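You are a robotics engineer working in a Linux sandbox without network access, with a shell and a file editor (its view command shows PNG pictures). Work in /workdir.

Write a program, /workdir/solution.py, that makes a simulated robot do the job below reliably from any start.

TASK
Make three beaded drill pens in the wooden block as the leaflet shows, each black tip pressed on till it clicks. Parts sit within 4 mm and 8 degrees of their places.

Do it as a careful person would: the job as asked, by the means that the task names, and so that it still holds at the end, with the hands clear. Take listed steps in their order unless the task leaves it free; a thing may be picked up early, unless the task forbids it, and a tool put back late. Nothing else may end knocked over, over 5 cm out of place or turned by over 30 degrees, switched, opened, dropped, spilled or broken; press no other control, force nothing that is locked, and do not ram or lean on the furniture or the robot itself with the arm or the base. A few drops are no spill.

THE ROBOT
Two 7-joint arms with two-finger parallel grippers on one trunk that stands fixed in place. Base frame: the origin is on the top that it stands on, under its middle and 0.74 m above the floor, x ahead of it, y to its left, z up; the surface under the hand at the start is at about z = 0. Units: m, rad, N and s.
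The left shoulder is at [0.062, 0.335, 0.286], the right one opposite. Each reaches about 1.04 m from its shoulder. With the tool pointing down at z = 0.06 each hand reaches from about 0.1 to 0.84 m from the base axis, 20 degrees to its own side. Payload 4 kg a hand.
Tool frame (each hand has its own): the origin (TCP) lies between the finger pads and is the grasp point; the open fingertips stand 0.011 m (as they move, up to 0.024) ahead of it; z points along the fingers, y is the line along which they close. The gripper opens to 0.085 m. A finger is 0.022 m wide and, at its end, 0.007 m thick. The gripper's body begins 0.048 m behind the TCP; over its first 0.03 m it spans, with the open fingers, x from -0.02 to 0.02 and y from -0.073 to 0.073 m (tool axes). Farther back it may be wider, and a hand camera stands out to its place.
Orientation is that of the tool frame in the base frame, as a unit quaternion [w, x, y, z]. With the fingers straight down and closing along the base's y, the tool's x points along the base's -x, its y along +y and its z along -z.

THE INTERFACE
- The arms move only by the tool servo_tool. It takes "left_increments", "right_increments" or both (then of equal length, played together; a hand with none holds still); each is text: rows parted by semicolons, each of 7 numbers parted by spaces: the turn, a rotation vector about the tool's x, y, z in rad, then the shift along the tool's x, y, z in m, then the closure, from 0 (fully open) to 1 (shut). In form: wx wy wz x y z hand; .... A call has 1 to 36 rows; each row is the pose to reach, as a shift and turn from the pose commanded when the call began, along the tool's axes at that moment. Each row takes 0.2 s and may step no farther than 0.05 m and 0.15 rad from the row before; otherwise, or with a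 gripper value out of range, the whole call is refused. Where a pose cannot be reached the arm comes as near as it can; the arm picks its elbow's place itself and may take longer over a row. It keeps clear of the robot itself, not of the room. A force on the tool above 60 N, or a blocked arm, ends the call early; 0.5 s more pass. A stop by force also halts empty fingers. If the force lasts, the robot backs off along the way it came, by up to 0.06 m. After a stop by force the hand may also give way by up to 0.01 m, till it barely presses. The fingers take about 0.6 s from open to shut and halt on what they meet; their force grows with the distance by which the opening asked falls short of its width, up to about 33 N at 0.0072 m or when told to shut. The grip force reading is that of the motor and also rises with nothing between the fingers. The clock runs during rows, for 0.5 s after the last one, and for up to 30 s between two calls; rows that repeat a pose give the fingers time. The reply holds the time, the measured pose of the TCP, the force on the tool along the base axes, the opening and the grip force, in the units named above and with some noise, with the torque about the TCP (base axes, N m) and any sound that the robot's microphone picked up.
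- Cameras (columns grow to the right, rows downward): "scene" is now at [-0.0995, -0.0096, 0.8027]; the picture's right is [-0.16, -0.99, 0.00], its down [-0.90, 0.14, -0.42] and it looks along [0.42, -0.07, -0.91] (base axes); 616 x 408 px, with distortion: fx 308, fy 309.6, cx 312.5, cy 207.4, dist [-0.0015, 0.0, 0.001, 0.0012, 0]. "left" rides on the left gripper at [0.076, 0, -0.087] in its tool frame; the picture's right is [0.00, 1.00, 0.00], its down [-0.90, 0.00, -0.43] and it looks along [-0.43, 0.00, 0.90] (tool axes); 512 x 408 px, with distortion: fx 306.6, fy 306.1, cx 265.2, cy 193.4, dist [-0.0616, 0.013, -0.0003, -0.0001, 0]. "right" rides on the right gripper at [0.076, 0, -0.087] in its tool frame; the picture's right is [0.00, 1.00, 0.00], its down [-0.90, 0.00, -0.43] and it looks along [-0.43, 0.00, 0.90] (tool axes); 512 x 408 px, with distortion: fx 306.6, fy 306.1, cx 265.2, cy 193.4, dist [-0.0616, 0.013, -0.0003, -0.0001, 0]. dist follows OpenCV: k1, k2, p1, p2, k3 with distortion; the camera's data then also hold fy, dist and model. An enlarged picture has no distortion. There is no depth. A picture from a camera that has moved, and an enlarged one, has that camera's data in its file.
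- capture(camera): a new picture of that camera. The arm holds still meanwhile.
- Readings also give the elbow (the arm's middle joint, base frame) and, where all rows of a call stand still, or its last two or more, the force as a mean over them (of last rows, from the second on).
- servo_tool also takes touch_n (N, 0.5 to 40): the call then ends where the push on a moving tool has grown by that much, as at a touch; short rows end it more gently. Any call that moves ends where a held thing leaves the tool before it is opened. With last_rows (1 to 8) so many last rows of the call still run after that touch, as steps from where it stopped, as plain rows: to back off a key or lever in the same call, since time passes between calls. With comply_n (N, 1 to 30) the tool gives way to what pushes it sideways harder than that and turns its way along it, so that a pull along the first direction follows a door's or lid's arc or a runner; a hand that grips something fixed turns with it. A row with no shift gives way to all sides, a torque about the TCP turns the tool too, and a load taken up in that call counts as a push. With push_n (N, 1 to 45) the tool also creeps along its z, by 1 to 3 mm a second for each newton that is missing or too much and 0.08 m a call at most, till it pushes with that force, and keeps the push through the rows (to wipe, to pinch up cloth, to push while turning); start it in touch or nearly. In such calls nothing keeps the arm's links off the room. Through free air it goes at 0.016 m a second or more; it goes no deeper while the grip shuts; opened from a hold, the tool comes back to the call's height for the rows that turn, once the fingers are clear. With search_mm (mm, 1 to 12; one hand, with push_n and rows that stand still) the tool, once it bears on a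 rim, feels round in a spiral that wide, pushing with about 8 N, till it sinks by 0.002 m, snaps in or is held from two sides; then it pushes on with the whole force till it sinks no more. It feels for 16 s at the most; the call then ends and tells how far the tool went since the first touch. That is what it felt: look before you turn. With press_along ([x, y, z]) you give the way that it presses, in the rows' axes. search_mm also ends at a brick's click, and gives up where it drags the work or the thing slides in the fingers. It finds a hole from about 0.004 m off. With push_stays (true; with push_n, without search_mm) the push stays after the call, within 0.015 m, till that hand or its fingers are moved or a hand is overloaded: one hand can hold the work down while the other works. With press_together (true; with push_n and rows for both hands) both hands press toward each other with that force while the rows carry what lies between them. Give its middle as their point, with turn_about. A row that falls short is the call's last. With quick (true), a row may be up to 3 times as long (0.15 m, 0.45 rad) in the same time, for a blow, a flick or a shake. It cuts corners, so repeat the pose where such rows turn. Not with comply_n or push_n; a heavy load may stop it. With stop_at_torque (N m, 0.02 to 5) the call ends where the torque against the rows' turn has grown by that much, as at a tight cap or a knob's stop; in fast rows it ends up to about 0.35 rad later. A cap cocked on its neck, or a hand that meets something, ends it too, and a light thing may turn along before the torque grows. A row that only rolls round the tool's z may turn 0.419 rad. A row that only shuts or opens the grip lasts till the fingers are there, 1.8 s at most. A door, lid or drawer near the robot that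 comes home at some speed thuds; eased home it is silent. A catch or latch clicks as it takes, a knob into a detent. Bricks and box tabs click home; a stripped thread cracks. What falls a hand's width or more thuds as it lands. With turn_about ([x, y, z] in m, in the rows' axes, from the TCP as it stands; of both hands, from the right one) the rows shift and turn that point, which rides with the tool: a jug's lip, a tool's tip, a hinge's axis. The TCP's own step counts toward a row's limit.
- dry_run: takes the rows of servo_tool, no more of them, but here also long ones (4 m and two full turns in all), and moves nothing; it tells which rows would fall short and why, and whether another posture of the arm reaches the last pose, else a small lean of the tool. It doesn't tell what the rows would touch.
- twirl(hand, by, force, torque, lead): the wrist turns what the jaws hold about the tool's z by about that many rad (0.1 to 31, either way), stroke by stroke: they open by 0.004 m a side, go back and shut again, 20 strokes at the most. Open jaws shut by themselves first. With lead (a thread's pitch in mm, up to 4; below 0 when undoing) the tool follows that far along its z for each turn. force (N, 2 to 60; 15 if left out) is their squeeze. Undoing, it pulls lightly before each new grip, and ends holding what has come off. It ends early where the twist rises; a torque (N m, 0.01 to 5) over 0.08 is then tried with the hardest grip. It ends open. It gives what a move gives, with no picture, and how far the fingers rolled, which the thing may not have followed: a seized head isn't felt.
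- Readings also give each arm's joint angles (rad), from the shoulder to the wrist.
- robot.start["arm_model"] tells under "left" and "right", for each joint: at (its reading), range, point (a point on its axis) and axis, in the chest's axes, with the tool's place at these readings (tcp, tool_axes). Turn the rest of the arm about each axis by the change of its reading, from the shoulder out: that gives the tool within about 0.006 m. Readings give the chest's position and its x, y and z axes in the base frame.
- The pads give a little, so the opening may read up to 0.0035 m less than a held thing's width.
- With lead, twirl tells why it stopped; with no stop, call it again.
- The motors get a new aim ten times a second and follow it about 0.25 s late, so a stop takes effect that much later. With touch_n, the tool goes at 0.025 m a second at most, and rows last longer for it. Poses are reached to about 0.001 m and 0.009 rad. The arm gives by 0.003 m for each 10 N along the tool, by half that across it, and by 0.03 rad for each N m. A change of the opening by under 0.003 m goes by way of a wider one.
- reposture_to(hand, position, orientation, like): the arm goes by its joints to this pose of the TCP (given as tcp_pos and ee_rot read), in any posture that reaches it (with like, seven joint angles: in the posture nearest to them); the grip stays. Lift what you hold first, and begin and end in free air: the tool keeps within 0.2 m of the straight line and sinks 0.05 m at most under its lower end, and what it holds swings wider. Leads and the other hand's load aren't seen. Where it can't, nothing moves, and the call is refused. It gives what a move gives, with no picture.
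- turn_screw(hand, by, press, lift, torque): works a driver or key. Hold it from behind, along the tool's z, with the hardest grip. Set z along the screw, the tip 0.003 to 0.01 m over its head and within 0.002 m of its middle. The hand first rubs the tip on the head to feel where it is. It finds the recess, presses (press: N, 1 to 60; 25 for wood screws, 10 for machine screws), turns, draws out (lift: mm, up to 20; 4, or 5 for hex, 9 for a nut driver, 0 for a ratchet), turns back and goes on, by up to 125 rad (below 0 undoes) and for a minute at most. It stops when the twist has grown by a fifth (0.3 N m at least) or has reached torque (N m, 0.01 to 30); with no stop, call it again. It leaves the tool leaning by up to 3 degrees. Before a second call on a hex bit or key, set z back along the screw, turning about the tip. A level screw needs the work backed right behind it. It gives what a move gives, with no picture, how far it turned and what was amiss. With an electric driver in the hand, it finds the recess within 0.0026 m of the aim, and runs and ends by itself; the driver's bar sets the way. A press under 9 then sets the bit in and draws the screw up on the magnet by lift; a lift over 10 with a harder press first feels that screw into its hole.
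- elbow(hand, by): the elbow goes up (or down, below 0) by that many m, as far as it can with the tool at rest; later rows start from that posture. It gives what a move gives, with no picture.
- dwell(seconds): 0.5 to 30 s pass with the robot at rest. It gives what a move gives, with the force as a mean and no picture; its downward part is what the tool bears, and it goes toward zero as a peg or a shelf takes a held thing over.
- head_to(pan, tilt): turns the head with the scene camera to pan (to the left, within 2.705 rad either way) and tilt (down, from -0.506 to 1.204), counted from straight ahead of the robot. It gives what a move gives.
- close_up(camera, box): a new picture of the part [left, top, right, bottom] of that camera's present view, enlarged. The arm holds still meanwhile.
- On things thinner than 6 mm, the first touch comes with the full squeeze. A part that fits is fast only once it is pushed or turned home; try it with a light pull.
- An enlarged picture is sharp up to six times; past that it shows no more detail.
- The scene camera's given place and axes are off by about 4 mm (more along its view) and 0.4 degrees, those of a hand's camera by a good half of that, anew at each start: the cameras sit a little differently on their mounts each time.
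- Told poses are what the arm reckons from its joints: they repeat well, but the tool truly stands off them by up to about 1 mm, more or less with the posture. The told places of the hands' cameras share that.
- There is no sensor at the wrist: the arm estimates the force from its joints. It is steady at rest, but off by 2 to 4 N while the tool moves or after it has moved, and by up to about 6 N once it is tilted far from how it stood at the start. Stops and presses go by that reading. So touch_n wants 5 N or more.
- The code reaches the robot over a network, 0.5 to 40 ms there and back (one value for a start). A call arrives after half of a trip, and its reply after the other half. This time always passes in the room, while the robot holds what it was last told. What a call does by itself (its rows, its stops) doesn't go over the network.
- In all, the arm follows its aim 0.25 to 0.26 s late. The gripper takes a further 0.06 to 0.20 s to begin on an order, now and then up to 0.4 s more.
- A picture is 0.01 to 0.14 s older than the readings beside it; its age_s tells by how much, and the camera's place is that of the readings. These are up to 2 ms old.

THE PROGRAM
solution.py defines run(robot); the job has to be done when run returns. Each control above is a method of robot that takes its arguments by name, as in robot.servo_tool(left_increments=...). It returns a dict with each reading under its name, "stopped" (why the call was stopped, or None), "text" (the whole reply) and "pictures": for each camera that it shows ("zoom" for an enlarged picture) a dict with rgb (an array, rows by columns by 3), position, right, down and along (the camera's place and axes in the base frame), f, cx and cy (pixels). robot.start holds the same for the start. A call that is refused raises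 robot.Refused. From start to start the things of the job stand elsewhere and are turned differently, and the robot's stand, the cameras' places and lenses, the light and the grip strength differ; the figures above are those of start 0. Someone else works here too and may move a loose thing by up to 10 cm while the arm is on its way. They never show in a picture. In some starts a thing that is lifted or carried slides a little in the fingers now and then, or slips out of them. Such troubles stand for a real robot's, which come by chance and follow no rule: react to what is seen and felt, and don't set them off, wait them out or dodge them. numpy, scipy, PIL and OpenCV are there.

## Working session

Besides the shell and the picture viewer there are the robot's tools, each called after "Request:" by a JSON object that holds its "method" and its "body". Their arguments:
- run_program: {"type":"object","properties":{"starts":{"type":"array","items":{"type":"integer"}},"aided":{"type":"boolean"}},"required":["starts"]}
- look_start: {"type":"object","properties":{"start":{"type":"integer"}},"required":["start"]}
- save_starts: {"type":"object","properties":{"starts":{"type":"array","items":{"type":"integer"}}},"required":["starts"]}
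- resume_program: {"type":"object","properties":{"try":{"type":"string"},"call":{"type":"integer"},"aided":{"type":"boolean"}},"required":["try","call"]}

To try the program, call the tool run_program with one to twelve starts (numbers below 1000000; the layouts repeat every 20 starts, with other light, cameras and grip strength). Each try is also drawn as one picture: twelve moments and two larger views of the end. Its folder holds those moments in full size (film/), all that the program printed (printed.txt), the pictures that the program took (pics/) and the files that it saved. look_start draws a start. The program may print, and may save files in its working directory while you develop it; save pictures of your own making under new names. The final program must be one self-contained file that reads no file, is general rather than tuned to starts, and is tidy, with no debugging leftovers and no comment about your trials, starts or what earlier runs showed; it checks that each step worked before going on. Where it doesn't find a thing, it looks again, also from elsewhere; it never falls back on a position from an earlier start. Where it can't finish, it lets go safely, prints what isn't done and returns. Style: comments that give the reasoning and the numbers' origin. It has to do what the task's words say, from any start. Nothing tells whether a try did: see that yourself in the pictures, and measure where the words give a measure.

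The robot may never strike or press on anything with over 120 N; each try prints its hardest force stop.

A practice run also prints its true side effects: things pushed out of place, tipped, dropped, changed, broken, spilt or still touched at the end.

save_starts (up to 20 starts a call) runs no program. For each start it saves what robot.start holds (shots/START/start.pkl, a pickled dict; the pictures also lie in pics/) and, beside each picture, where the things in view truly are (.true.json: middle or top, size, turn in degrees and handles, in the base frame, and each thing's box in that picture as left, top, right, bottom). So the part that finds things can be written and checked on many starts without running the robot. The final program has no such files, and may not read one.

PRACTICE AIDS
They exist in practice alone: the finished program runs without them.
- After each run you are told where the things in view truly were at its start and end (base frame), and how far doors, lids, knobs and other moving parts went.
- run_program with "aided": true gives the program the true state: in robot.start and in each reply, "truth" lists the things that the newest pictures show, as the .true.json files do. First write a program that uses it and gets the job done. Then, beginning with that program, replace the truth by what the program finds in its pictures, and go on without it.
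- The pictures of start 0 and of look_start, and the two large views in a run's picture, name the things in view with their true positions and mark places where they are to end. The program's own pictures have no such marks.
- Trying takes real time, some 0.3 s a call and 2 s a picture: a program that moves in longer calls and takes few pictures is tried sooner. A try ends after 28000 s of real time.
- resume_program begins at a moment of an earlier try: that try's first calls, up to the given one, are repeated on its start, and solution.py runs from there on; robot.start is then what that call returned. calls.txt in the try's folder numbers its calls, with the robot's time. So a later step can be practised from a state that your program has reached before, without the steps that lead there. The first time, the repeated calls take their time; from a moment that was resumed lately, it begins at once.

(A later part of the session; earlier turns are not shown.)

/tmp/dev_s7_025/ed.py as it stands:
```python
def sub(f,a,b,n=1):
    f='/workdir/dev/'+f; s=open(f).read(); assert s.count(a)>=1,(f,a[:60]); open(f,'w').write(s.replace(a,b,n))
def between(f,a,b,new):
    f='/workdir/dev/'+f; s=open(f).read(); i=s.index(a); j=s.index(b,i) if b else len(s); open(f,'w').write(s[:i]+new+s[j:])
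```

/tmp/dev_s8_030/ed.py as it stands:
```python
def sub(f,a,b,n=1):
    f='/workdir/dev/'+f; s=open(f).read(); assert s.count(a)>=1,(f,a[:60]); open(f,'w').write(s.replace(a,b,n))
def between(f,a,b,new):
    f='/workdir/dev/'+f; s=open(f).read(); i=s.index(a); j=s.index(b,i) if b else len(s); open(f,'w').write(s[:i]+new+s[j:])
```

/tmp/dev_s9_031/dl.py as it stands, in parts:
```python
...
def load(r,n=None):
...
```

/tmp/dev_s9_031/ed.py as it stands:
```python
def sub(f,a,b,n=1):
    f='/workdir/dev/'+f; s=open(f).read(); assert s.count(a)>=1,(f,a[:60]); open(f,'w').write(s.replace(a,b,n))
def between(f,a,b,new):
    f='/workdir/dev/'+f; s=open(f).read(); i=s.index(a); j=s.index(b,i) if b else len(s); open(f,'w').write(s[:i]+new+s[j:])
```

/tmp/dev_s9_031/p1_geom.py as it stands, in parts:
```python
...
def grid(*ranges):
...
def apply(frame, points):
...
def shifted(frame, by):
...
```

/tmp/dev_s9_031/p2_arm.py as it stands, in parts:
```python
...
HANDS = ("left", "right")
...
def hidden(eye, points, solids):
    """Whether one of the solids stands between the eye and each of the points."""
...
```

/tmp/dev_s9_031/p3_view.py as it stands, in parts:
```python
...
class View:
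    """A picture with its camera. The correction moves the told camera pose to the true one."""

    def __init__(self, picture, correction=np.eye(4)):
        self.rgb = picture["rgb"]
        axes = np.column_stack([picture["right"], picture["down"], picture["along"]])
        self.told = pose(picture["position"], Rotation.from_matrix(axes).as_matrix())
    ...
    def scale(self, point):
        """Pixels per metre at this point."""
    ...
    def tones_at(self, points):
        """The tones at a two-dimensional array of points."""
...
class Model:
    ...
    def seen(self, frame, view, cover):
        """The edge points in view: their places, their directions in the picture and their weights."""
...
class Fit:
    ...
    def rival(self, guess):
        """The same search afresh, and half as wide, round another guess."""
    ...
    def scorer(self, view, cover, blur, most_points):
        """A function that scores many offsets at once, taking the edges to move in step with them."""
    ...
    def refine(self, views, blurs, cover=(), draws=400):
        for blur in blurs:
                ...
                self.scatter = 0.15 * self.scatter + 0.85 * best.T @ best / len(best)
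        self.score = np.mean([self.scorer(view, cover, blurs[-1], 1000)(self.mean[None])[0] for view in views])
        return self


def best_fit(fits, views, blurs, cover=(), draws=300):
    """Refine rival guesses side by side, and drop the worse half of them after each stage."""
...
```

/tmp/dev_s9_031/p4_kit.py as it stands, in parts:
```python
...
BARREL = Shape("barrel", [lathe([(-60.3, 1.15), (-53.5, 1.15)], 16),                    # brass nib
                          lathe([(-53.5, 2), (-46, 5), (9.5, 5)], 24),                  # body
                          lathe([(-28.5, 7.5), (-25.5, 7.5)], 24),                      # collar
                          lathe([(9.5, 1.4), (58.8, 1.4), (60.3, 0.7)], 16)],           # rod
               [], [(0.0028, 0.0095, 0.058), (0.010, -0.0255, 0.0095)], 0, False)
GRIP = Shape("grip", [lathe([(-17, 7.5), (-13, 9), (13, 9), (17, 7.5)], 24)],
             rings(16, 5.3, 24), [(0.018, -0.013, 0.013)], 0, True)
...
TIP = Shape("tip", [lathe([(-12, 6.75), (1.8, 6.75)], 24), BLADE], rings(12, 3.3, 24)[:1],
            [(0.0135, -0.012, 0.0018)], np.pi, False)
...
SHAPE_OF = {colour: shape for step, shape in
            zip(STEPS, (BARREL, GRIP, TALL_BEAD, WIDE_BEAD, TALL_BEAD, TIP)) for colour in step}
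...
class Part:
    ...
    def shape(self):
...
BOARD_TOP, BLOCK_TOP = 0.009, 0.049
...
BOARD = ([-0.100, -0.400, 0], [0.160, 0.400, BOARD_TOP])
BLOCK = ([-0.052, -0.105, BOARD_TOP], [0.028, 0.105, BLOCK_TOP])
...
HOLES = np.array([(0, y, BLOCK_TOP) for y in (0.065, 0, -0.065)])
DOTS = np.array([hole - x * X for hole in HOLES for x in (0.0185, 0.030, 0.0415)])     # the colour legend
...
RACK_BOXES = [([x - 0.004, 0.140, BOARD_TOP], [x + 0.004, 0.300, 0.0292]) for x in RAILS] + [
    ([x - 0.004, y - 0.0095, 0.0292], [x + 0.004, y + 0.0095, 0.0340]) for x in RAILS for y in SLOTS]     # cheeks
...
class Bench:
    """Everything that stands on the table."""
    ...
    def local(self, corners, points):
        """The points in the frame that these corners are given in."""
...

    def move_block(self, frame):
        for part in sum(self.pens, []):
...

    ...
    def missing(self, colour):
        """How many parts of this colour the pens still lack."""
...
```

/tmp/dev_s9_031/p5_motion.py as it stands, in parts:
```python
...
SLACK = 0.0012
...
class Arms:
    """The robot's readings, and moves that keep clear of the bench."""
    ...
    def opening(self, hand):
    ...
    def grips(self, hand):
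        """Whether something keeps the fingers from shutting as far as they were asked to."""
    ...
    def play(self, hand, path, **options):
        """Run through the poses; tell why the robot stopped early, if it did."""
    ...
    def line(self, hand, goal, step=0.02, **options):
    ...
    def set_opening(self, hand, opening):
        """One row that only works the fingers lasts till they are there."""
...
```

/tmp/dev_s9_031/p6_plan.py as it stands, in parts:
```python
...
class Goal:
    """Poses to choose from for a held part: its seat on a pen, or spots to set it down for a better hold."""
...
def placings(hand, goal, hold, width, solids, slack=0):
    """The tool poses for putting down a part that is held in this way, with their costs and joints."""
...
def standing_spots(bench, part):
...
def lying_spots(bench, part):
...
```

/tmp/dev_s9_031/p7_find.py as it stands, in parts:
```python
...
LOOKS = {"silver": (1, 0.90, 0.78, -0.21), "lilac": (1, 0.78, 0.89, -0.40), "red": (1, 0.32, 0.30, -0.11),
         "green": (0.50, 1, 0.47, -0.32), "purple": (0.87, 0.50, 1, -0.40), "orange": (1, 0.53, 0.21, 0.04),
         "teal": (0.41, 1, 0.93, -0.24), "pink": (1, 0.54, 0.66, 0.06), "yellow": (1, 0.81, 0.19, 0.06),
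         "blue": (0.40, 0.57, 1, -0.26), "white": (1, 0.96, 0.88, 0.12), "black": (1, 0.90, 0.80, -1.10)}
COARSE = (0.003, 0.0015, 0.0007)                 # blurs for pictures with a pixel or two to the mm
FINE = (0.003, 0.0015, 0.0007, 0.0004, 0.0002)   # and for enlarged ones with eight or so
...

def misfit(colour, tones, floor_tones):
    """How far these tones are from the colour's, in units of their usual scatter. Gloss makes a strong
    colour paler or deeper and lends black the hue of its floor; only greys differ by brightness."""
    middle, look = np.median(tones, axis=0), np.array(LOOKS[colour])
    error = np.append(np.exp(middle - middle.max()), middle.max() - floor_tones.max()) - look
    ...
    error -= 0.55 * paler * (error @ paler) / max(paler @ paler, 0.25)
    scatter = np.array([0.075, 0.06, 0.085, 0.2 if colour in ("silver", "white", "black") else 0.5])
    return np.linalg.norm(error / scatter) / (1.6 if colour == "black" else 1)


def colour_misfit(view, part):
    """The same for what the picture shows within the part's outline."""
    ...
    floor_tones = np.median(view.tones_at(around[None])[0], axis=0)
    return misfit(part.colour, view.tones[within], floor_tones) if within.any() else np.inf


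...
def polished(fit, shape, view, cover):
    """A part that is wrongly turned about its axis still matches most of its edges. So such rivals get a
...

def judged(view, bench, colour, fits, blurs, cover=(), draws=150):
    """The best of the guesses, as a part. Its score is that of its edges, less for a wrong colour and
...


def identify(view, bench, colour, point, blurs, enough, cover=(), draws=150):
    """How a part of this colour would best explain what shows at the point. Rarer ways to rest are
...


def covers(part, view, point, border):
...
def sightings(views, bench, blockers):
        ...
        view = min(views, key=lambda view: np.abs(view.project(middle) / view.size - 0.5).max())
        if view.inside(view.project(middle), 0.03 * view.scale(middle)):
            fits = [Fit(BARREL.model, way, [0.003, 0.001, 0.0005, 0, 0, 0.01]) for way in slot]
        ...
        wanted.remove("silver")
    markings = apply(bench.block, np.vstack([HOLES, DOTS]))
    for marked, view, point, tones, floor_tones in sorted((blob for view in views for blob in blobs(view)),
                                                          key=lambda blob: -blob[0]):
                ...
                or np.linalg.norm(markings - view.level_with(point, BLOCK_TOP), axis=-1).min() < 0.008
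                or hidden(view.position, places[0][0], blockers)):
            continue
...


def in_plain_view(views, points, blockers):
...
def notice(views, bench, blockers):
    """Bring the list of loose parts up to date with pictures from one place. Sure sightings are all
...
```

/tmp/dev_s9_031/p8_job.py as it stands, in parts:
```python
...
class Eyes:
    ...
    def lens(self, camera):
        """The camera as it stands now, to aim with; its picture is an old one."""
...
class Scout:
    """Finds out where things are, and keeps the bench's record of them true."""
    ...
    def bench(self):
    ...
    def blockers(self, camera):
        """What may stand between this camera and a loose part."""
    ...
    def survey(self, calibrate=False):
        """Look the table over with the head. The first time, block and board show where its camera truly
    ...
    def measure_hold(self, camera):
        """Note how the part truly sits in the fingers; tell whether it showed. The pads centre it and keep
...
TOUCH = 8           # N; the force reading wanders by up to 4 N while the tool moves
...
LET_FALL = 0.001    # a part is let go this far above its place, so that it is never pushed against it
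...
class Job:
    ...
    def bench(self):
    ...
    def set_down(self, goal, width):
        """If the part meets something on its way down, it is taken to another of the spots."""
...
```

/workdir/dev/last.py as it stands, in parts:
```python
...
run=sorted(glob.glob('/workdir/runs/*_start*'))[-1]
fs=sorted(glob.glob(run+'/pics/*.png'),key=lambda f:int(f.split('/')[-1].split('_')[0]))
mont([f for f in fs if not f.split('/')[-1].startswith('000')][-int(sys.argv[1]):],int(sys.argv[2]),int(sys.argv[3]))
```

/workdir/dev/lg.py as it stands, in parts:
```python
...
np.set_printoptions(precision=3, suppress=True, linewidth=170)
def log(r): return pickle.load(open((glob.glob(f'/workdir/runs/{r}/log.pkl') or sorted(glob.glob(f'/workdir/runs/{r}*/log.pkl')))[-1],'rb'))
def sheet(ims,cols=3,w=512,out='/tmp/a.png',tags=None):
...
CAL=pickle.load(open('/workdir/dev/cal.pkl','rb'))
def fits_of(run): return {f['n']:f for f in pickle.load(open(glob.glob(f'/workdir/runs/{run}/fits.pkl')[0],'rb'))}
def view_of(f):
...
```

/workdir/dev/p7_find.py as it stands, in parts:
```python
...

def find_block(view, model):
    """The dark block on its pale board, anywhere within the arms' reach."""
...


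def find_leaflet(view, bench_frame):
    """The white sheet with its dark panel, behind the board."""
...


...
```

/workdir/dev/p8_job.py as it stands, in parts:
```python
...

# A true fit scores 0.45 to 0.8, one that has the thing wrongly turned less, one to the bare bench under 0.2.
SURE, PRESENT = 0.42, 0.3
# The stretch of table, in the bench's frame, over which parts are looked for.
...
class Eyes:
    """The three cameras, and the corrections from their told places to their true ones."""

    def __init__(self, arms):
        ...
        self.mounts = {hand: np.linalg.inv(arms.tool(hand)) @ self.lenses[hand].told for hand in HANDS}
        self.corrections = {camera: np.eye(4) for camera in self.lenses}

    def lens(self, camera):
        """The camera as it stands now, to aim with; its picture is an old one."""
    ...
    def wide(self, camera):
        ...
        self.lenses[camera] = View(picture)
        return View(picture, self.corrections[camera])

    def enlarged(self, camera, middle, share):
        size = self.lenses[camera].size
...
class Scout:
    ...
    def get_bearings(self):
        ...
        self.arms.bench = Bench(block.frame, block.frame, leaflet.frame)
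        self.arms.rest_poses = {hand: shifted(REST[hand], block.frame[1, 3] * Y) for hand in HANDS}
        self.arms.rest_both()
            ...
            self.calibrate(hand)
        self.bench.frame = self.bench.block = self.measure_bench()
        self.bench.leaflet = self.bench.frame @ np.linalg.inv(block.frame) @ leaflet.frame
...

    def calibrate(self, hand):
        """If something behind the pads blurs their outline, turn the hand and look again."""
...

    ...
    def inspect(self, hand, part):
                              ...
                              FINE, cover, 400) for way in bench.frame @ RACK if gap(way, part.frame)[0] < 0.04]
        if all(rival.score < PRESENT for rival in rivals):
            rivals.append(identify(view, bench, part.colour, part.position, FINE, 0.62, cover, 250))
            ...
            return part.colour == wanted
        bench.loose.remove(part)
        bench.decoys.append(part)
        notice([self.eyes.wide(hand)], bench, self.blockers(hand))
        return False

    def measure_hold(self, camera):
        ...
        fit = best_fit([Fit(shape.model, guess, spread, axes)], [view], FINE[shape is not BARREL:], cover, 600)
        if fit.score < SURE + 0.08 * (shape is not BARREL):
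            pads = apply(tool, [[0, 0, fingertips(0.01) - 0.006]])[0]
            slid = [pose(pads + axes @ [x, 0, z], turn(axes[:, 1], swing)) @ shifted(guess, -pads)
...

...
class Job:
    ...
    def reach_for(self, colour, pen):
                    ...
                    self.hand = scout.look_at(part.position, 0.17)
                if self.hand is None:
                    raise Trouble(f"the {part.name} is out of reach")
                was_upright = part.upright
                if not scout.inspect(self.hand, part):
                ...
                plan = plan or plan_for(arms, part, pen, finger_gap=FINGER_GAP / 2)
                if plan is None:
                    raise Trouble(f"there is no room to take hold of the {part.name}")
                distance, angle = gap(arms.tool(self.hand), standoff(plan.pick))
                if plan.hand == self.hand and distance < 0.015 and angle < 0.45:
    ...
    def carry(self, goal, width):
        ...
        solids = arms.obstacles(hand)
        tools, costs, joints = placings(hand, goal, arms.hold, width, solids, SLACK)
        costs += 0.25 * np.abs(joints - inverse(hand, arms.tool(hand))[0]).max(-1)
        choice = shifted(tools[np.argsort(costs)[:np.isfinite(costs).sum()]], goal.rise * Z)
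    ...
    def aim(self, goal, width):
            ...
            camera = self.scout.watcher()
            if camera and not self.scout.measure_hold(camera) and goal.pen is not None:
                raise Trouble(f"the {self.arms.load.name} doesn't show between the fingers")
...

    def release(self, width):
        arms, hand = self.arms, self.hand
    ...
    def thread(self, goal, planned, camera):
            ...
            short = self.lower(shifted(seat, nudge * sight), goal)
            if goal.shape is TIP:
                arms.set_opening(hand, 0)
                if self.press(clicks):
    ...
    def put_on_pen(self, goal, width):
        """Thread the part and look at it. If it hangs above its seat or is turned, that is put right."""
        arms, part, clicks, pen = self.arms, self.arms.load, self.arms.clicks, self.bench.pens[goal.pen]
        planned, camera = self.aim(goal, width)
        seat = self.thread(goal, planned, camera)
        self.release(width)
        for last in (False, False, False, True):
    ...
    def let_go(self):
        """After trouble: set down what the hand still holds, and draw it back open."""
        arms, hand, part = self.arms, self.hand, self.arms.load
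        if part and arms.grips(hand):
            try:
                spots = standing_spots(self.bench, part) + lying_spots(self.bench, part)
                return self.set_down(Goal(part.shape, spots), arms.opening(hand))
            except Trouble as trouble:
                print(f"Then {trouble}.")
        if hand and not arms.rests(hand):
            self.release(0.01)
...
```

```bash
cd /workdir
python - <<'E'
exec(open('/workdir/dev/ed.py').read())
sub('p3_view.py','''    """A picture with its camera. The correction moves the told camera pose to the true one."""

    def __init__(self, picture, correction=np.eye(4)):
        self.rgb = picture["rgb"]
''','''    """A picture with its camera. The correction moves the told camera pose to the true one, and the
    gains undo its colour cast. A close view is one that a hand's camera took of a single thing."""

    def __init__(self, picture, correction=np.eye(4), gains=1.0, is_close=False):
        self.rgb, self.is_close = np.rint(picture["rgb"] * gains).clip(0, 255).astype(np.uint8), is_close
''')
sub('p3_view.py','''        self.score = np.mean([self.scorer(view, cover, blurs[-1], 1000)(self.mean[None])[0] for view in views])
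''','''        # From close by, gloss and the lens's softness move an edge by a pixel or two; that is forgiven.
        blur = max(blurs[-1], 2 * views[0].is_close / views[0].scale(self.guess[:3, 3]))
        self.score = np.mean([self.scorer(view, cover, blur, 1000)(self.mean[None])[0] for view in views])
''')
sub('p7_find.py','"white": (1, 0.96, 0.88, 0.12)','"white": (1, 0.95, 0.86, 0.12)')
sub('p7_find.py','''COARSE = (0.003''','''BOARD_LOOK = np.array([1, 0.84, 0.605])
COARSE = (0.003''')
sub('p7_find.py','''def misfit(colour, tones, floor_tones):
    """How far these tones are from the colour's, in units of their usual scatter. Gloss makes a strong
    colour paler or deeper and lends black the hue of its floor; only greys differ by brightness."""
''','''def misfit(colour, tones, floor_tones, shaded=False):
    """How far these tones are from the colour's, in units of their usual scatter. Gloss makes a strong
    colour paler or deeper and lends black the hue of its floor. Only greys differ by brightness, and
    they too only where the hand doesn't shade them."""
''')
sub('p7_find.py','''0.2 if colour in ("silver", "white", "black") else 0.5])''','''0.2 if colour in ("silver", "white", "black") and not shaded else 0.5])''')
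sub('p7_find.py','''misfit(part.colour, view.tones[within], floor_tones) if''','''misfit(part.colour, view.tones[within], floor_tones, view.is_close) if''')
between('p7_find.py','def judged(','def identify(','''def is_sunk(bench, part):
    """Whether the part would be where the board, the block, a rail or a pen is."""
    points = apply(part.frame, part.shape.model.points[::7])
    depths = [np.minimum(bench.local(corners, points) - corners[0] + Z, corners[1] - bench.local(corners, points))
              for corners in (BOARD, BLOCK, *RACK_BOXES[:2])]
    return np.min(depths, axis=-1).max() > 0.003 or any(
        np.linalg.norm((pen[0].position - part.position)[:2]) < 0.010 for pen in bench.pens if pen)


def judged(view, bench, colour, fits, blurs, cover=(), draws=150):
    """The best of the guesses, as a part. Its score is that of its edges, less for a wrong colour, for an
    impossible place, and for being mostly hidden: a few edges match easily by chance."""
    fit = best_fit(fits, [view], blurs, cover, draws)
    if view.is_close:
        fit = polished(fit, SHAPE_OF[colour], view, cover)
    part = Part(colour, fit.frame)
    shown, whole = (len(fit.model.seen(fit.frame, view, things)[0]) for things in (cover, ()))
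    part.score = (fit.score * min(2 * shown / max(whole, 1), 1) - 0.02 * colour_misfit(view, part) ** 2
                  - 0.4 * fit.score * is_sunk(bench, part))
    return part


''')
sub('p7_find.py','''    markings = apply(bench.block, np.vstack([HOLES, DOTS]))
''','''    markings = apply(bench.block, np.vstack([HOLES, DOTS]))
''')
sub('p7_find.py','''                or hidden(view.position, places[0][0], blockers)):''','''                or any(covers(part, view, point, 0.002) for part in sum(bench.pens, []))
                or hidden(view.position, places[0][0], blockers)):''')
sub('p8_job.py','''# A true fit scores 0.45 to 0.8, one that has the thing wrongly turned less, one to the bare bench under 0.2.
SURE, PRESENT = 0.42, 0.3''','''# A true fit scores 0.45 to 0.8, and from close by over 0.55; one that has the thing wrongly turned or
# shifted scores less, and one to the bare bench under 0.2.
EXACT, SURE, PRESENT = 0.55, 0.42, 0.3''')
sub('p8_job.py','''    """The three cameras, and the corrections from their told places to their true ones."""''','''    """The three cameras, with the corrections of their places and of their colours."""''')
sub('p8_job.py','''        self.corrections = {camera: np.eye(4) for camera in self.lenses}
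''','''        self.corrections = {camera: np.eye(4) for camera in self.lenses}
        self.gains = {camera: np.ones(3) for camera in self.lenses}
''')
sub('p8_job.py','''        return View(picture, self.corrections[camera])
''','''        return View(picture, self.corrections[camera], self.gains[camera])
''')
sub('p8_job.py','''                    self.corrections[camera])

    def close''','''                    self.corrections[camera], self.gains[camera], camera in HANDS)

    def close''')
sub('p8_job.py','''        self.arms.rest_poses = {hand: shifted(''','''        for camera in self.eyes.lenses:
            self.balance(camera)
        self.arms.rest_poses = {hand: shifted(''')
sub('p8_job.py','''    def calibrate(self, hand):''','''    def balance(self, camera):
        """The board tells a camera's colour cast."""
        view, (x, y) = self.eyes.lens(camera), grid(*((low + 0.01, high, 0.015) for low, high in zip(*BOARD)))[:2]
        spots = apply(self.bench.frame, np.column_stack([x, y, 0 * x + BOARD_TOP + 0.003]))
        spots = spots[in_plain_view([view], spots, self.blockers(camera))]
        if len(spots) > 10:
            tones = view.tones_at(spots[None])[0]
            self.eyes.gains[camera] = BOARD_LOOK / np.exp(np.median(tones - tones[:, :1], axis=0))

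    def calibrate(self, hand):''')
sub('p8_job.py','''grid(*((low + 0.01, high, 0.015) for low, high in zip(*BOARD)))[:2]''','''grid((-0.09, 0.155, 0.015), (-0.39, 0.395, 0.015))''')
sub('p8_job.py','''        if all(rival.score < PRESENT for rival in rivals):''','''        if all(rival.score < SURE for rival in rivals):''')
sub('p8_job.py','''        bench.loose.remove(part)
        bench.decoys.append(part)
        notice(''','''        bench.dismiss(part)
        notice(''')
sub('p4_kit.py','''    def move_block(self, frame):''','''    def dismiss(self, part):
        self.loose.remove(part)
        self.decoys.append(part)

    def move_block(self, frame):''')
sub('p8_job.py','''        if fit.score < SURE + 0.08 * (shape is not BARREL):
            pads''','''        if fit.score < EXACT:
            pads''')
sub('p8_job.py','''        if fit.score < SURE + 0.08 * (shape is not BARREL):
            rise''','''        if fit.score < EXACT:
            rise''')
sub('p8_job.py','''                if self.hand is None:
                    raise''','''                if self.hand is None:
                    self.bench.dismiss(part)
                    raise''')
sub('p8_job.py','''                if plan is None:
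                    raise''','''                if plan is None:
                    self.bench.dismiss(part)
                    raise''')
sub('p8_job.py','''        tools, costs, joints = placings(hand, goal, arms.hold, width, solids, SLACK)
''','''        for slack in (SLACK, 3 * SLACK):        # a degree's swing in the fingers moves the camera by 2 mm
            tools, costs, joints = placings(hand, goal, arms.hold, width, solids, slack)
            if np.isfinite(costs).any():
                break
''')
sub('p8_job.py','''            if camera and not self.scout.measure_hold(camera) and goal.pen is not None:''','''            if (camera and self.arms.grips(self.hand) and not self.scout.measure_hold(camera)
                    and goal.pen is not None):''')
sub('p8_job.py','''    def release(self, width):''','''    def feel_way(self, short):
        """From the rim, feel round for the way in and go down the rest; tell how much of that is left."""
        arms, hand = self.arms, self.hand
        tool = arms.tool(hand)
        seated = tool[2, 3] - short
        arms.play(hand, np.array([tool] * 3), push_n=TOUCH, search_mm=3, press_along=(-Z @ tool[:3, :3]).tolist())
        tool = arms.tool(hand)
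        arms.line(hand, shifted(tool, (seated + LET_FALL - tool[2, 3]) * Z), 0.0025, touch_n=TOUCH)
        return arms.tool(hand)[2, 3] - seated

    def release(self, width):''')
sub('p8_job.py','''            if goal.shape is TIP:
                arms.set_opening(hand, 0)''','''            # A grip's bore is 0.6 mm wider than the barrel, which is no more than the arm's own error.
            if goal.shape is GRIP and short > goal.entry - 0.003 and arms.grips(hand):
                short = self.feel_way(short)
            if goal.shape is TIP and arms.grips(hand):
                arms.set_opening(hand, 0)''')
sub('p8_job.py','''        """Thread the part and look at it. If it hangs above its seat or is turned, that is put right."""''','''        """Thread the part and look at it. If it hangs above its seat or is turned, that is put right. One that
        has slipped out above the pen is looked for there too: it may have fallen onto the rod."""''')
sub('p8_job.py','''        seat = self.thread(goal, planned, camera)
''','''        seat = self.thread(goal, planned, camera) if arms.grips(self.hand) else planned
''')
sub('p8_job.py','''        """After trouble: set down what the hand still holds, and draw it back open."""
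        arms, hand, part = self.arms, self.hand, self.arms.load
        if part and arms.grips(hand):
            try:
                spots = standing_spots(self.bench, part) + lying_spots(self.bench, part)
                return self.set_down(Goal(part.shape, spots), arms.opening(hand))
            except Trouble as trouble:
                print(f"Then {trouble}.")
''','''        """After trouble: set down what the hand still holds, if need be where it was, and draw it back open."""
        arms, hand, part = self.arms, self.hand, self.arms.load
        if part and arms.grips(hand):
            for spots in (standing_spots(self.bench, part) + lying_spots(self.bench, part), [part.frame]):
                try:
                    return self.set_down(Goal(part.shape, spots), arms.opening(hand))
                except Trouble as trouble:
                    print(f"Then {trouble}.")
''')
E
cat dev/mk.sh dev/b.sh; sh dev/mk.sh; ls runs/031_start51/pics | head -40; cat runs/031_start51/pics/010_zoom.json 2>/dev/null| head -c 600
```

```text
#!/bin/bash
cd /workdir; dev/b.sh dev/p[0-8]*.py dev/q_trace.py && python -c "import solution" && (python -m pyflakes solution.py 2>/dev/null | head)
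#!/bin/bash
cd /workdir; cat "$@" > solution.py; python3 -m py_compile solution.py
000_left.json
000_left.png
000_right.json
000_right.png
000_scene.json
000_scene.png
007_zoom.json
007_zoom.png
008_zoom.json
008_zoom.png
009_zoom.json
009_zoom.png
010_zoom.json
010_zoom.png
017_right.json
017_right.png
021_scene.json
021_scene.png
022_zoom.json
022_zoom.png
023_zoom.json
023_zoom.png
024_zoom.json
024_zoom.png
025_zoom.json
025_zoom.png
026_zoom.json
026_zoom.png
027_zoom.json
027_zoom.png
035_zoom.json
035_zoom.png
036_right.json
036_right.png
043_zoom.json
043_zoom.png
044_right.json
044_right.png
052_zoom.json
052_zoom.png
{"position": [0.455, -0.4126, 0.5073], "right": [0.0001, -1.0, -0.0034], "down": [-0.9028, -0.0016, 0.43], "along": [-0.43, 0.0029, -0.9028], "f": 879.6, "cx": 627.4, "cy": -27.0, "age_s": 0.04}
```

```bash
cd /workdir; cat > dev/sv.py <<'E'
# replay the first survey of earlier runs: python dev/sv.py DEVDIR part nparts
import sys,glob,pickle,json,time,os
for f in sorted(glob.glob(sys.argv[1]+'/p[0-8]*.py')): exec(open(f).read())
from PIL import Image
def pic(path):
    d=json.load(open(path[:-4]+'.json')); d['rgb']=np.array(Image.open(path).convert('RGB')); return d
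class Fake:
    Refused=KeyError
    def __init__(s,d,n):
        s.start=dict(pickle.load(open(f'/workdir/shots/{n%20}/start.pkl','rb')),pictures={c:pic(d+'/pics/000_%s.png'%c) for c in ('scene','left','right')})
        P=sorted(glob.glob(d+'/pics/*.png'),key=lambda p:int(os.path.basename(p).split('_')[0]))[3:]
        s.P=P[next(i for i,p in enumerate(P) if 'scene' in p):]; s.first=int(os.path.basename(s.P[0]).split('_')[0])
    def capture(s,camera): return dict(pictures={camera:pic(s.P.pop(0))})
    def close_up(s,camera,box): return dict(pictures={'zoom':pic(s.P.pop(0))})
runs=[d for d in sorted(glob.glob('/workdir/runs/03[01]_*')+glob.glob('/workdir/runs/025_*')) if os.path.exists(d+'/moves.pkl') and os.path.getsize(d+'/fits.pkl')>1e6]
if len(sys.argv)>4: runs=[d for d in sorted(glob.glob('/workdir/runs/'+sys.argv[4]))]
for d in runs[int(sys.argv[2])::int(sys.argv[3])]:
    n=int(d.split('start')[-1]); F=pickle.load(open(d+'/fits.pkl','rb')); r=Fake(d,n); arms=Arms(r); sc=Scout(arms)
    g=lambda who:[f for f in F if f['who']==who][0]['frame']
    arms.bench=Bench(g('find_block'),g('find_block'),g('find_leaflet'))
    if hasattr(sc,'balance'):
        for c in sc.eyes.lenses: sc.balance(c)
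    B=g('measure_bench'); arms.bench=Bench(B,B,B@np.linalg.inv(g('find_block'))@g('find_leaflet'))
    arms.reply=dict(arms.reply,**[m for m in pickle.load(open(d+'/moves.pkl','rb')) if m['n']<r.first][-1]); arms.rest_both=lambda:None
    del F
    t=time.time()
    try: sc.survey(calibrate=True)
    except Exception as e: print(d,'ERR',repr(e)); continue
    T=[(t_['name'].split()[0],np.array(t_['centre'])) for c in ('scene','left','right') for t_ in json.load(open(f'/workdir/shots/{n%20}/pics/000_{c}.true.json'))['things'] if t_['name'].split()[0] in SHAPE_OF]
    true=lambda p:any(c==p.colour and np.linalg.norm((p.position-x)[:2])<0.015 for c,x in T)
    b=arms.bench
    lack=[c[:3]+'%d'%(b.missing(c)-sum(p.colour==c for p in b.loose)) for c in LOOKS if sum(p.colour==c for p in b.loose)!=b.missing(c)]
    print(os.path.basename(d),'%.0fs'%(time.time()-t),'lack',lack,'unconfirmed',['%s%.2f'%(p.colour[:3],p.score) for p in b.loose if not true(p)],'white',['%.2f%s'%(p.score,'T'*true(p)) for p in b.loose+b.doubts if p.colour=='white'][:4],'min %.2f'%min(p.score for p in b.loose if true(p)),{k:v[1:].round(2).tolist() for k,v in getattr(sc.eyes,'gains',{}).items()} if 0 else '',flush=True)
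E
(OMP_NUM_THREADS=1 timeout 1500 python dev/sv.py /tmp/dev_s9_031 0 1 > /tmp/sv_old.txt 2>&1 &); OMP_NUM_THREADS=1 timeout 570 python dev/sv.py dev 0 1 > /tmp/sv_new.txt 2>&1; paste -d'\n' /tmp/sv_old.txt /tmp/sv_new.txt
```

```text
030_start39 28s lack ['lil1'] unconfirmed ['bla0.62', 'bla0.57'] white ['0.47T', '0.27', '0.15', '0.09'] min 0.33 
030_start39 31s lack ['lil1'] unconfirmed ['bla0.60', 'bla0.58'] white ['0.46T', '0.25', '0.12', '0.10'] min 0.34 
030_start49 26s lack ['whi1'] unconfirmed ['bla0.62', 'bla0.54', 'lil0.30'] white ['0.23T', '0.17', '0.09', '0.03'] min 0.41 
030_start49 27s lack ['lil1'] unconfirmed ['bla0.60', 'bla0.58', 'whi0.29'] white ['0.29', '0.15', '0.15', '0.10'] min 0.39 
030_start50 38s lack [] unconfirmed ['bla0.55', 'bla0.53'] white ['0.30T', '0.20', '0.19', '0.18'] min 0.30 
030_start50 43s lack ['whi1'] unconfirmed ['bla0.56', 'bla0.52'] white ['0.26', '0.25T', '0.18', '0.15'] min 0.32 
030_start57 25s lack [] unconfirmed ['bla0.55', 'bla0.55'] white ['0.50T', '0.14'] min 0.32 
030_start57 22s lack [] unconfirmed ['bla0.59', 'bla0.59'] white ['0.51T', '0.20', '0.13', '0.11'] min 0.38 
030_start63 29s lack [] unconfirmed ['bla0.59', 'bla0.45'] white ['0.37T', '0.27', '0.15', '0.12'] min 0.34 
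030_start63 27s lack [] unconfirmed ['bla0.59', 'bla0.47'] white ['0.38T', '0.22', '0.13', '0.11'] min 0.35 
030_start78 22s lack [] unconfirmed ['bla0.55', 'bla0.50'] white ['0.38T', '0.12', '0.11', '0.11'] min 0.38 
030_start78 22s lack [] unconfirmed ['bla0.56', 'bla0.51'] white ['0.37T', '0.13', '0.12', '0.10'] min 0.37 
031_start41 23s lack [] unconfirmed ['bla0.61', 'bla0.57'] white ['0.45T', '0.18', '0.09'] min 0.38 
031_start41 29s lack [] unconfirmed ['bla0.63', 'bla0.58'] white ['0.47T', '0.21', '0.18', '0.07'] min 0.38 
031_start47 42s lack [] unconfirmed ['bla0.62', 'bla0.51'] white ['0.38T', '0.23', '0.19', '0.18'] min 0.38 
031_start47 37s lack [] unconfirmed ['bla0.60', 'bla0.53'] white ['0.40T', '0.23', '0.14', '0.13'] min 0.35 
031_start48 28s lack [] unconfirmed ['bla0.62', 'bla0.58'] white ['0.30T', '0.25', '0.23', '0.18'] min 0.30 
031_start48 29s lack [] unconfirmed ['bla0.61', 'bla0.58'] white ['0.30T', '0.24', '0.22', '0.08'] min 0.30 
031_start51 23s lack [] unconfirmed ['bla0.55', 'bla0.54'] white ['0.36T'] min 0.28 
031_start51 27s lack [] unconfirmed ['bla0.55', 'bla0.55'] white ['0.36T', '0.19'] min 0.29 
031_start56 36s lack ['blu1'] unconfirmed ['bla0.53', 'red0.42'] white ['0.49T', '0.05'] min 0.35 
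031_start56 39s lack ['blu1'] unconfirmed ['bla0.59', 'red0.43'] white ['0.43T', '0.19', '0.19', '0.11'] min 0.38 
031_start59 68s lack ['lil1'] unconfirmed ['bla0.58', 'bla0.51'] white ['0.43T', '0.25'] min 0.31 
031_start59 92s lack ['sil1', 'lil1'] unconfirmed ['bla0.59', 'bla0.54'] white ['0.39T', '0.24', '0.09', '0.08'] min 0.31 
031_start72 36s lack [] unconfirmed ['bla0.62', 'bla0.52'] white ['0.36T', '0.25', '0.25', '0.13'] min 0.32 
031_start72 36s lack [] unconfirmed ['bla0.63', 'bla0.53'] white ['0.33T', '0.27', '0.23', '0.18'] min 0.32 
031_start82 31s lack [] unconfirmed ['bla0.63', 'bla0.59'] white ['0.40T', '0.16', '0.12', '0.10'] min 0.39 
031_start82 20s lack [] unconfirmed ['bla0.60', 'bla0.60'] white ['0.47T', '0.16', '0.11'] min 0.40 
031_start84 36s lack [] unconfirmed ['bla0.56', 'bla0.44'] white ['0.33T', '0.15', '0.11', '0.10'] min 0.33 
031_start84 28s lack [] unconfirmed ['bla0.55', 'bla0.47'] white ['0.36T', '0.13', '0.11', '0.09'] min 0.36 
031_start86 24s lack ['lil1'] unconfirmed ['bla0.53'] white ['0.36T', '0.22', '0.18', '0.13'] min 0.36 
031_start86 23s lack ['lil1'] unconfirmed ['bla0.52'] white ['0.37T', '0.30', '0.18', '0.14'] min 0.36 
031_start93 40s lack ['lil1'] unconfirmed ['bla0.50', 'whi0.27'] white ['0.27', '0.21T', '0.19', '0.17'] min 0.36 
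```

```bash
cd /workdir; pkill -f dev/sv.py; python - <<'E'
exec(open('/workdir/dev/ed.py').read())
sub('p7_find.py','"white": (1, 0.95, 0.86, 0.12)','"white": (1, 0.96, 0.88, 0.12)')
E
grep -m1 notice runs/031_start59/trace.txt | cut -c1-700
cat > /tmp/u9.py <<'E'
import sys
sys.argv=['x','/workdir/dev','0','1',sys.argv[1]]
src=open('/workdir/dev/sv.py').read()
src=src.replace("runs=[d for","""_j=judged
def judged(view,bench,colour,fits,blurs,cover=(),draws=150):
    p=_j(view,bench,colour,fits,blurs,cover,draws)
    if len(fits)==2 and colour=='silver': print('rack',round(p.score,2),'misfit %.1f'%colour_misfit(view,p),is_sunk(bench,p),(p.position*1000).round(),'px/mm %.1f'%(view.scale(p.position)/1000))
    return p
def blobs(view): return []
runs=[d for""",1).replace("'min %.2f'%min(p.score for p in b.loose if true(p))","''")
exec(src)
E
OMP_NUM_THREADS=1 timeout 500 python /tmp/u9.py '031_*' | cut -c1-100
```

```text
  30.4 notice lil[376,306,26]:0.68 lil[146,139,17]:0.61 bla[230,-231,21]:0.58 bla[152,-257,12]:0.52 sil[288,375,34]L:0.52 bla[387,30,21]:0.51 sil[287,315,34]L:0.49 ora[156,-214,6]:0.49 pur[231,-333,8]:0.44 whi[421,-265,16]:0.43 gre[330,-140,16]:0.41 sil[296,261,15]L:0.40 pin[167,232,6]:0.39 red[515,86,9]L:0.38 blu[199,13,8]:0.37 yel[388,180,16]:0.35 tea[188,194,6]:0.31 ?? sil[296,323,15]L:0.27 whi[-69,410,8]L:0.25 sil[295,383,19]L:0.24 ora[250,-3,59]L:0.23 ora[250,100,59]L:0.22 yel[361,170,57]L:0.21 sil[209,-269,15]L:0.20 yel[215,-292,19]L:0.19 sil[408,528,6]L:0.17 yel[456,-293,18]L:0.16 sil[209,313,22]L:0.15 ora[250,80,59]L:0.15 [69s cpu]
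rack 0.36 misfit 0.7 False [237. 105.  34.] px/mm 1.7
rack 0.41 misfit 0.9 False [238. 165.  34.] px/mm 1.7
rack 0.42 misfit 1.1 False [238. 225.  34.] px/mm 1.7
031_start41 3s lack ['lil3', 'red1', 'gre1', 'pur1', 'ora1', 'tea1', 'pin1', 'yel1', 'blu1', 'whi1',
rack 0.5 misfit 0.6 False [287. 205.  34.] px/mm 1.4
rack 0.43 misfit 1.1 False [288. 265.  34.] px/mm 1.4
rack 0.45 misfit 0.8 False [287. 325.  34.] px/mm 1.4
031_start47 2s lack ['lil3', 'red1', 'gre1', 'pur1', 'ora1', 'tea1', 'pin1', 'yel1', 'blu1', 'whi1',
rack 0.48 misfit 0.3 False [286. 155.  34.] px/mm 1.3
rack 0.49 misfit 0.3 False [286. 215.  34.] px/mm 1.3
rack 0.45 misfit 0.7 False [286. 276.  34.] px/mm 1.3
031_start48 1s lack ['lil3', 'red1', 'gre1', 'pur1', 'ora1', 'tea1', 'pin1', 'yel1', 'blu1', 'whi1',
rack 0.44 misfit 0.8 False [287. 206.  33.] px/mm 1.3
rack 0.39 misfit 0.7 False [288. 266.  34.] px/mm 1.3
rack 0.36 misfit 1.1 False [289. 326.  33.] px/mm 1.3
031_start51 1s lack ['lil3', 'red1', 'gre1', 'pur1', 'ora1', 'tea1', 'pin1', 'yel1', 'blu1', 'whi1',
rack 0.47 misfit 0.7 False [287. 155.  34.] px/mm 1.6
rack 0.44 misfit 1.0 False [288. 215.  34.] px/mm 1.6
rack 0.41 misfit 1.5 False [288. 275.  34.] px/mm 1.6
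031_start56 3s lack ['lil3', 'red1', 'gre1', 'pur1', 'ora1', 'tea1', 'pin1', 'yel1', 'blu1', 'whi1',
rack 0.39 misfit 0.8 False [287. 315.  34.] px/mm 1.5
rack 0.42 misfit 0.8 False [288. 375.  34.] px/mm 1.5
031_start59 2s lack ['sil1', 'lil3', 'red1', 'gre1', 'pur1', 'ora1', 'tea1', 'pin1', 'yel1', 'blu1',
rack 0.42 misfit 0.7 False [288. 306.  34.] px/mm 1.3
rack 0.39 misfit 1.1 False [287. 365.  34.] px/mm 1.2
rack 0.41 misfit 1.4 False [288. 426.  34.] px/mm 1.2
031_start72 2s lack ['lil3', 'red1', 'gre1', 'pur1', 'ora1', 'tea1', 'pin1', 'yel1', 'blu1', 'whi1',
rack 0.52 misfit 0.2 False [237. 305.  34.] px/mm 1.4
rack 0.48 misfit 0.4 False [237. 365.  34.] px/mm 1.4
rack 0.46 misfit 0.4 False [237. 425.  34.] px/mm 1.4
031_start82 2s lack ['lil3', 'red1', 'gre1', 'pur1', 'ora1', 'tea1', 'pin1', 'yel1', 'blu1', 'whi1',
rack 0.48 misfit 0.6 False [286. 256.  34.] px/mm 1.5
rack 0.42 misfit 0.9 False [286. 317.  34.] px/mm 1.5
rack 0.48 misfit 0.9 False [286. 377.  34.] px/mm 1.5
031_start84 2s lack ['lil3', 'red1', 'gre1', 'pur1', 'ora1', 'tea1', 'pin1', 'yel1', 'blu1', 'whi1',
rack 0.5 misfit 0.5 False [237. 305.  34.] px/mm 1.4
rack 0.48 misfit 0.3 False [236. 365.  34.] px/mm 1.4
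rack 0.44 misfit 0.4 False [237. 425.  34.] px/mm 1.4
031_start86 2s lack ['lil3', 'red1', 'gre1', 'pur1', 'ora1', 'tea1', 'pin1', 'yel1', 'blu1', 'whi1',
rack 0.44 misfit 1.4 False [287. 255.  34.] px/mm 1.6
rack 0.43 misfit 0.7 False [286. 315.  34.] px/mm 1.6
rack 0.49 misfit 0.7 False [287. 376.  34.] px/mm 1.6
031_start93 3s lack ['lil3', 'red1', 'gre1', 'pur1', 'ora1', 'tea1', 'pin1', 'yel1', 'blu1', 'whi1',
rack 0.49 misfit 0.4 False [238. 305.  34.] px/mm 1.4
rack 0.52 misfit 0.4 False [239. 365.  34.] px/mm 1.4
rack 0.5 misfit 0.4 False [239. 425.  34.] px/mm 1.4
031_start95 2s lack ['lil3', 'red1', 'gre1', 'pur1', 'ora1', 'tea1', 'pin1', 'yel1', 'blu1', 'whi1',
```

```bash
cd /workdir; python - <<'E'
exec(open('/workdir/dev/ed.py').read())
sub('p7_find.py','0.03 * view.scale(middle)','0.015 * view.scale(middle)')
E
sh dev/mk.sh
```

```text
(no output)
```

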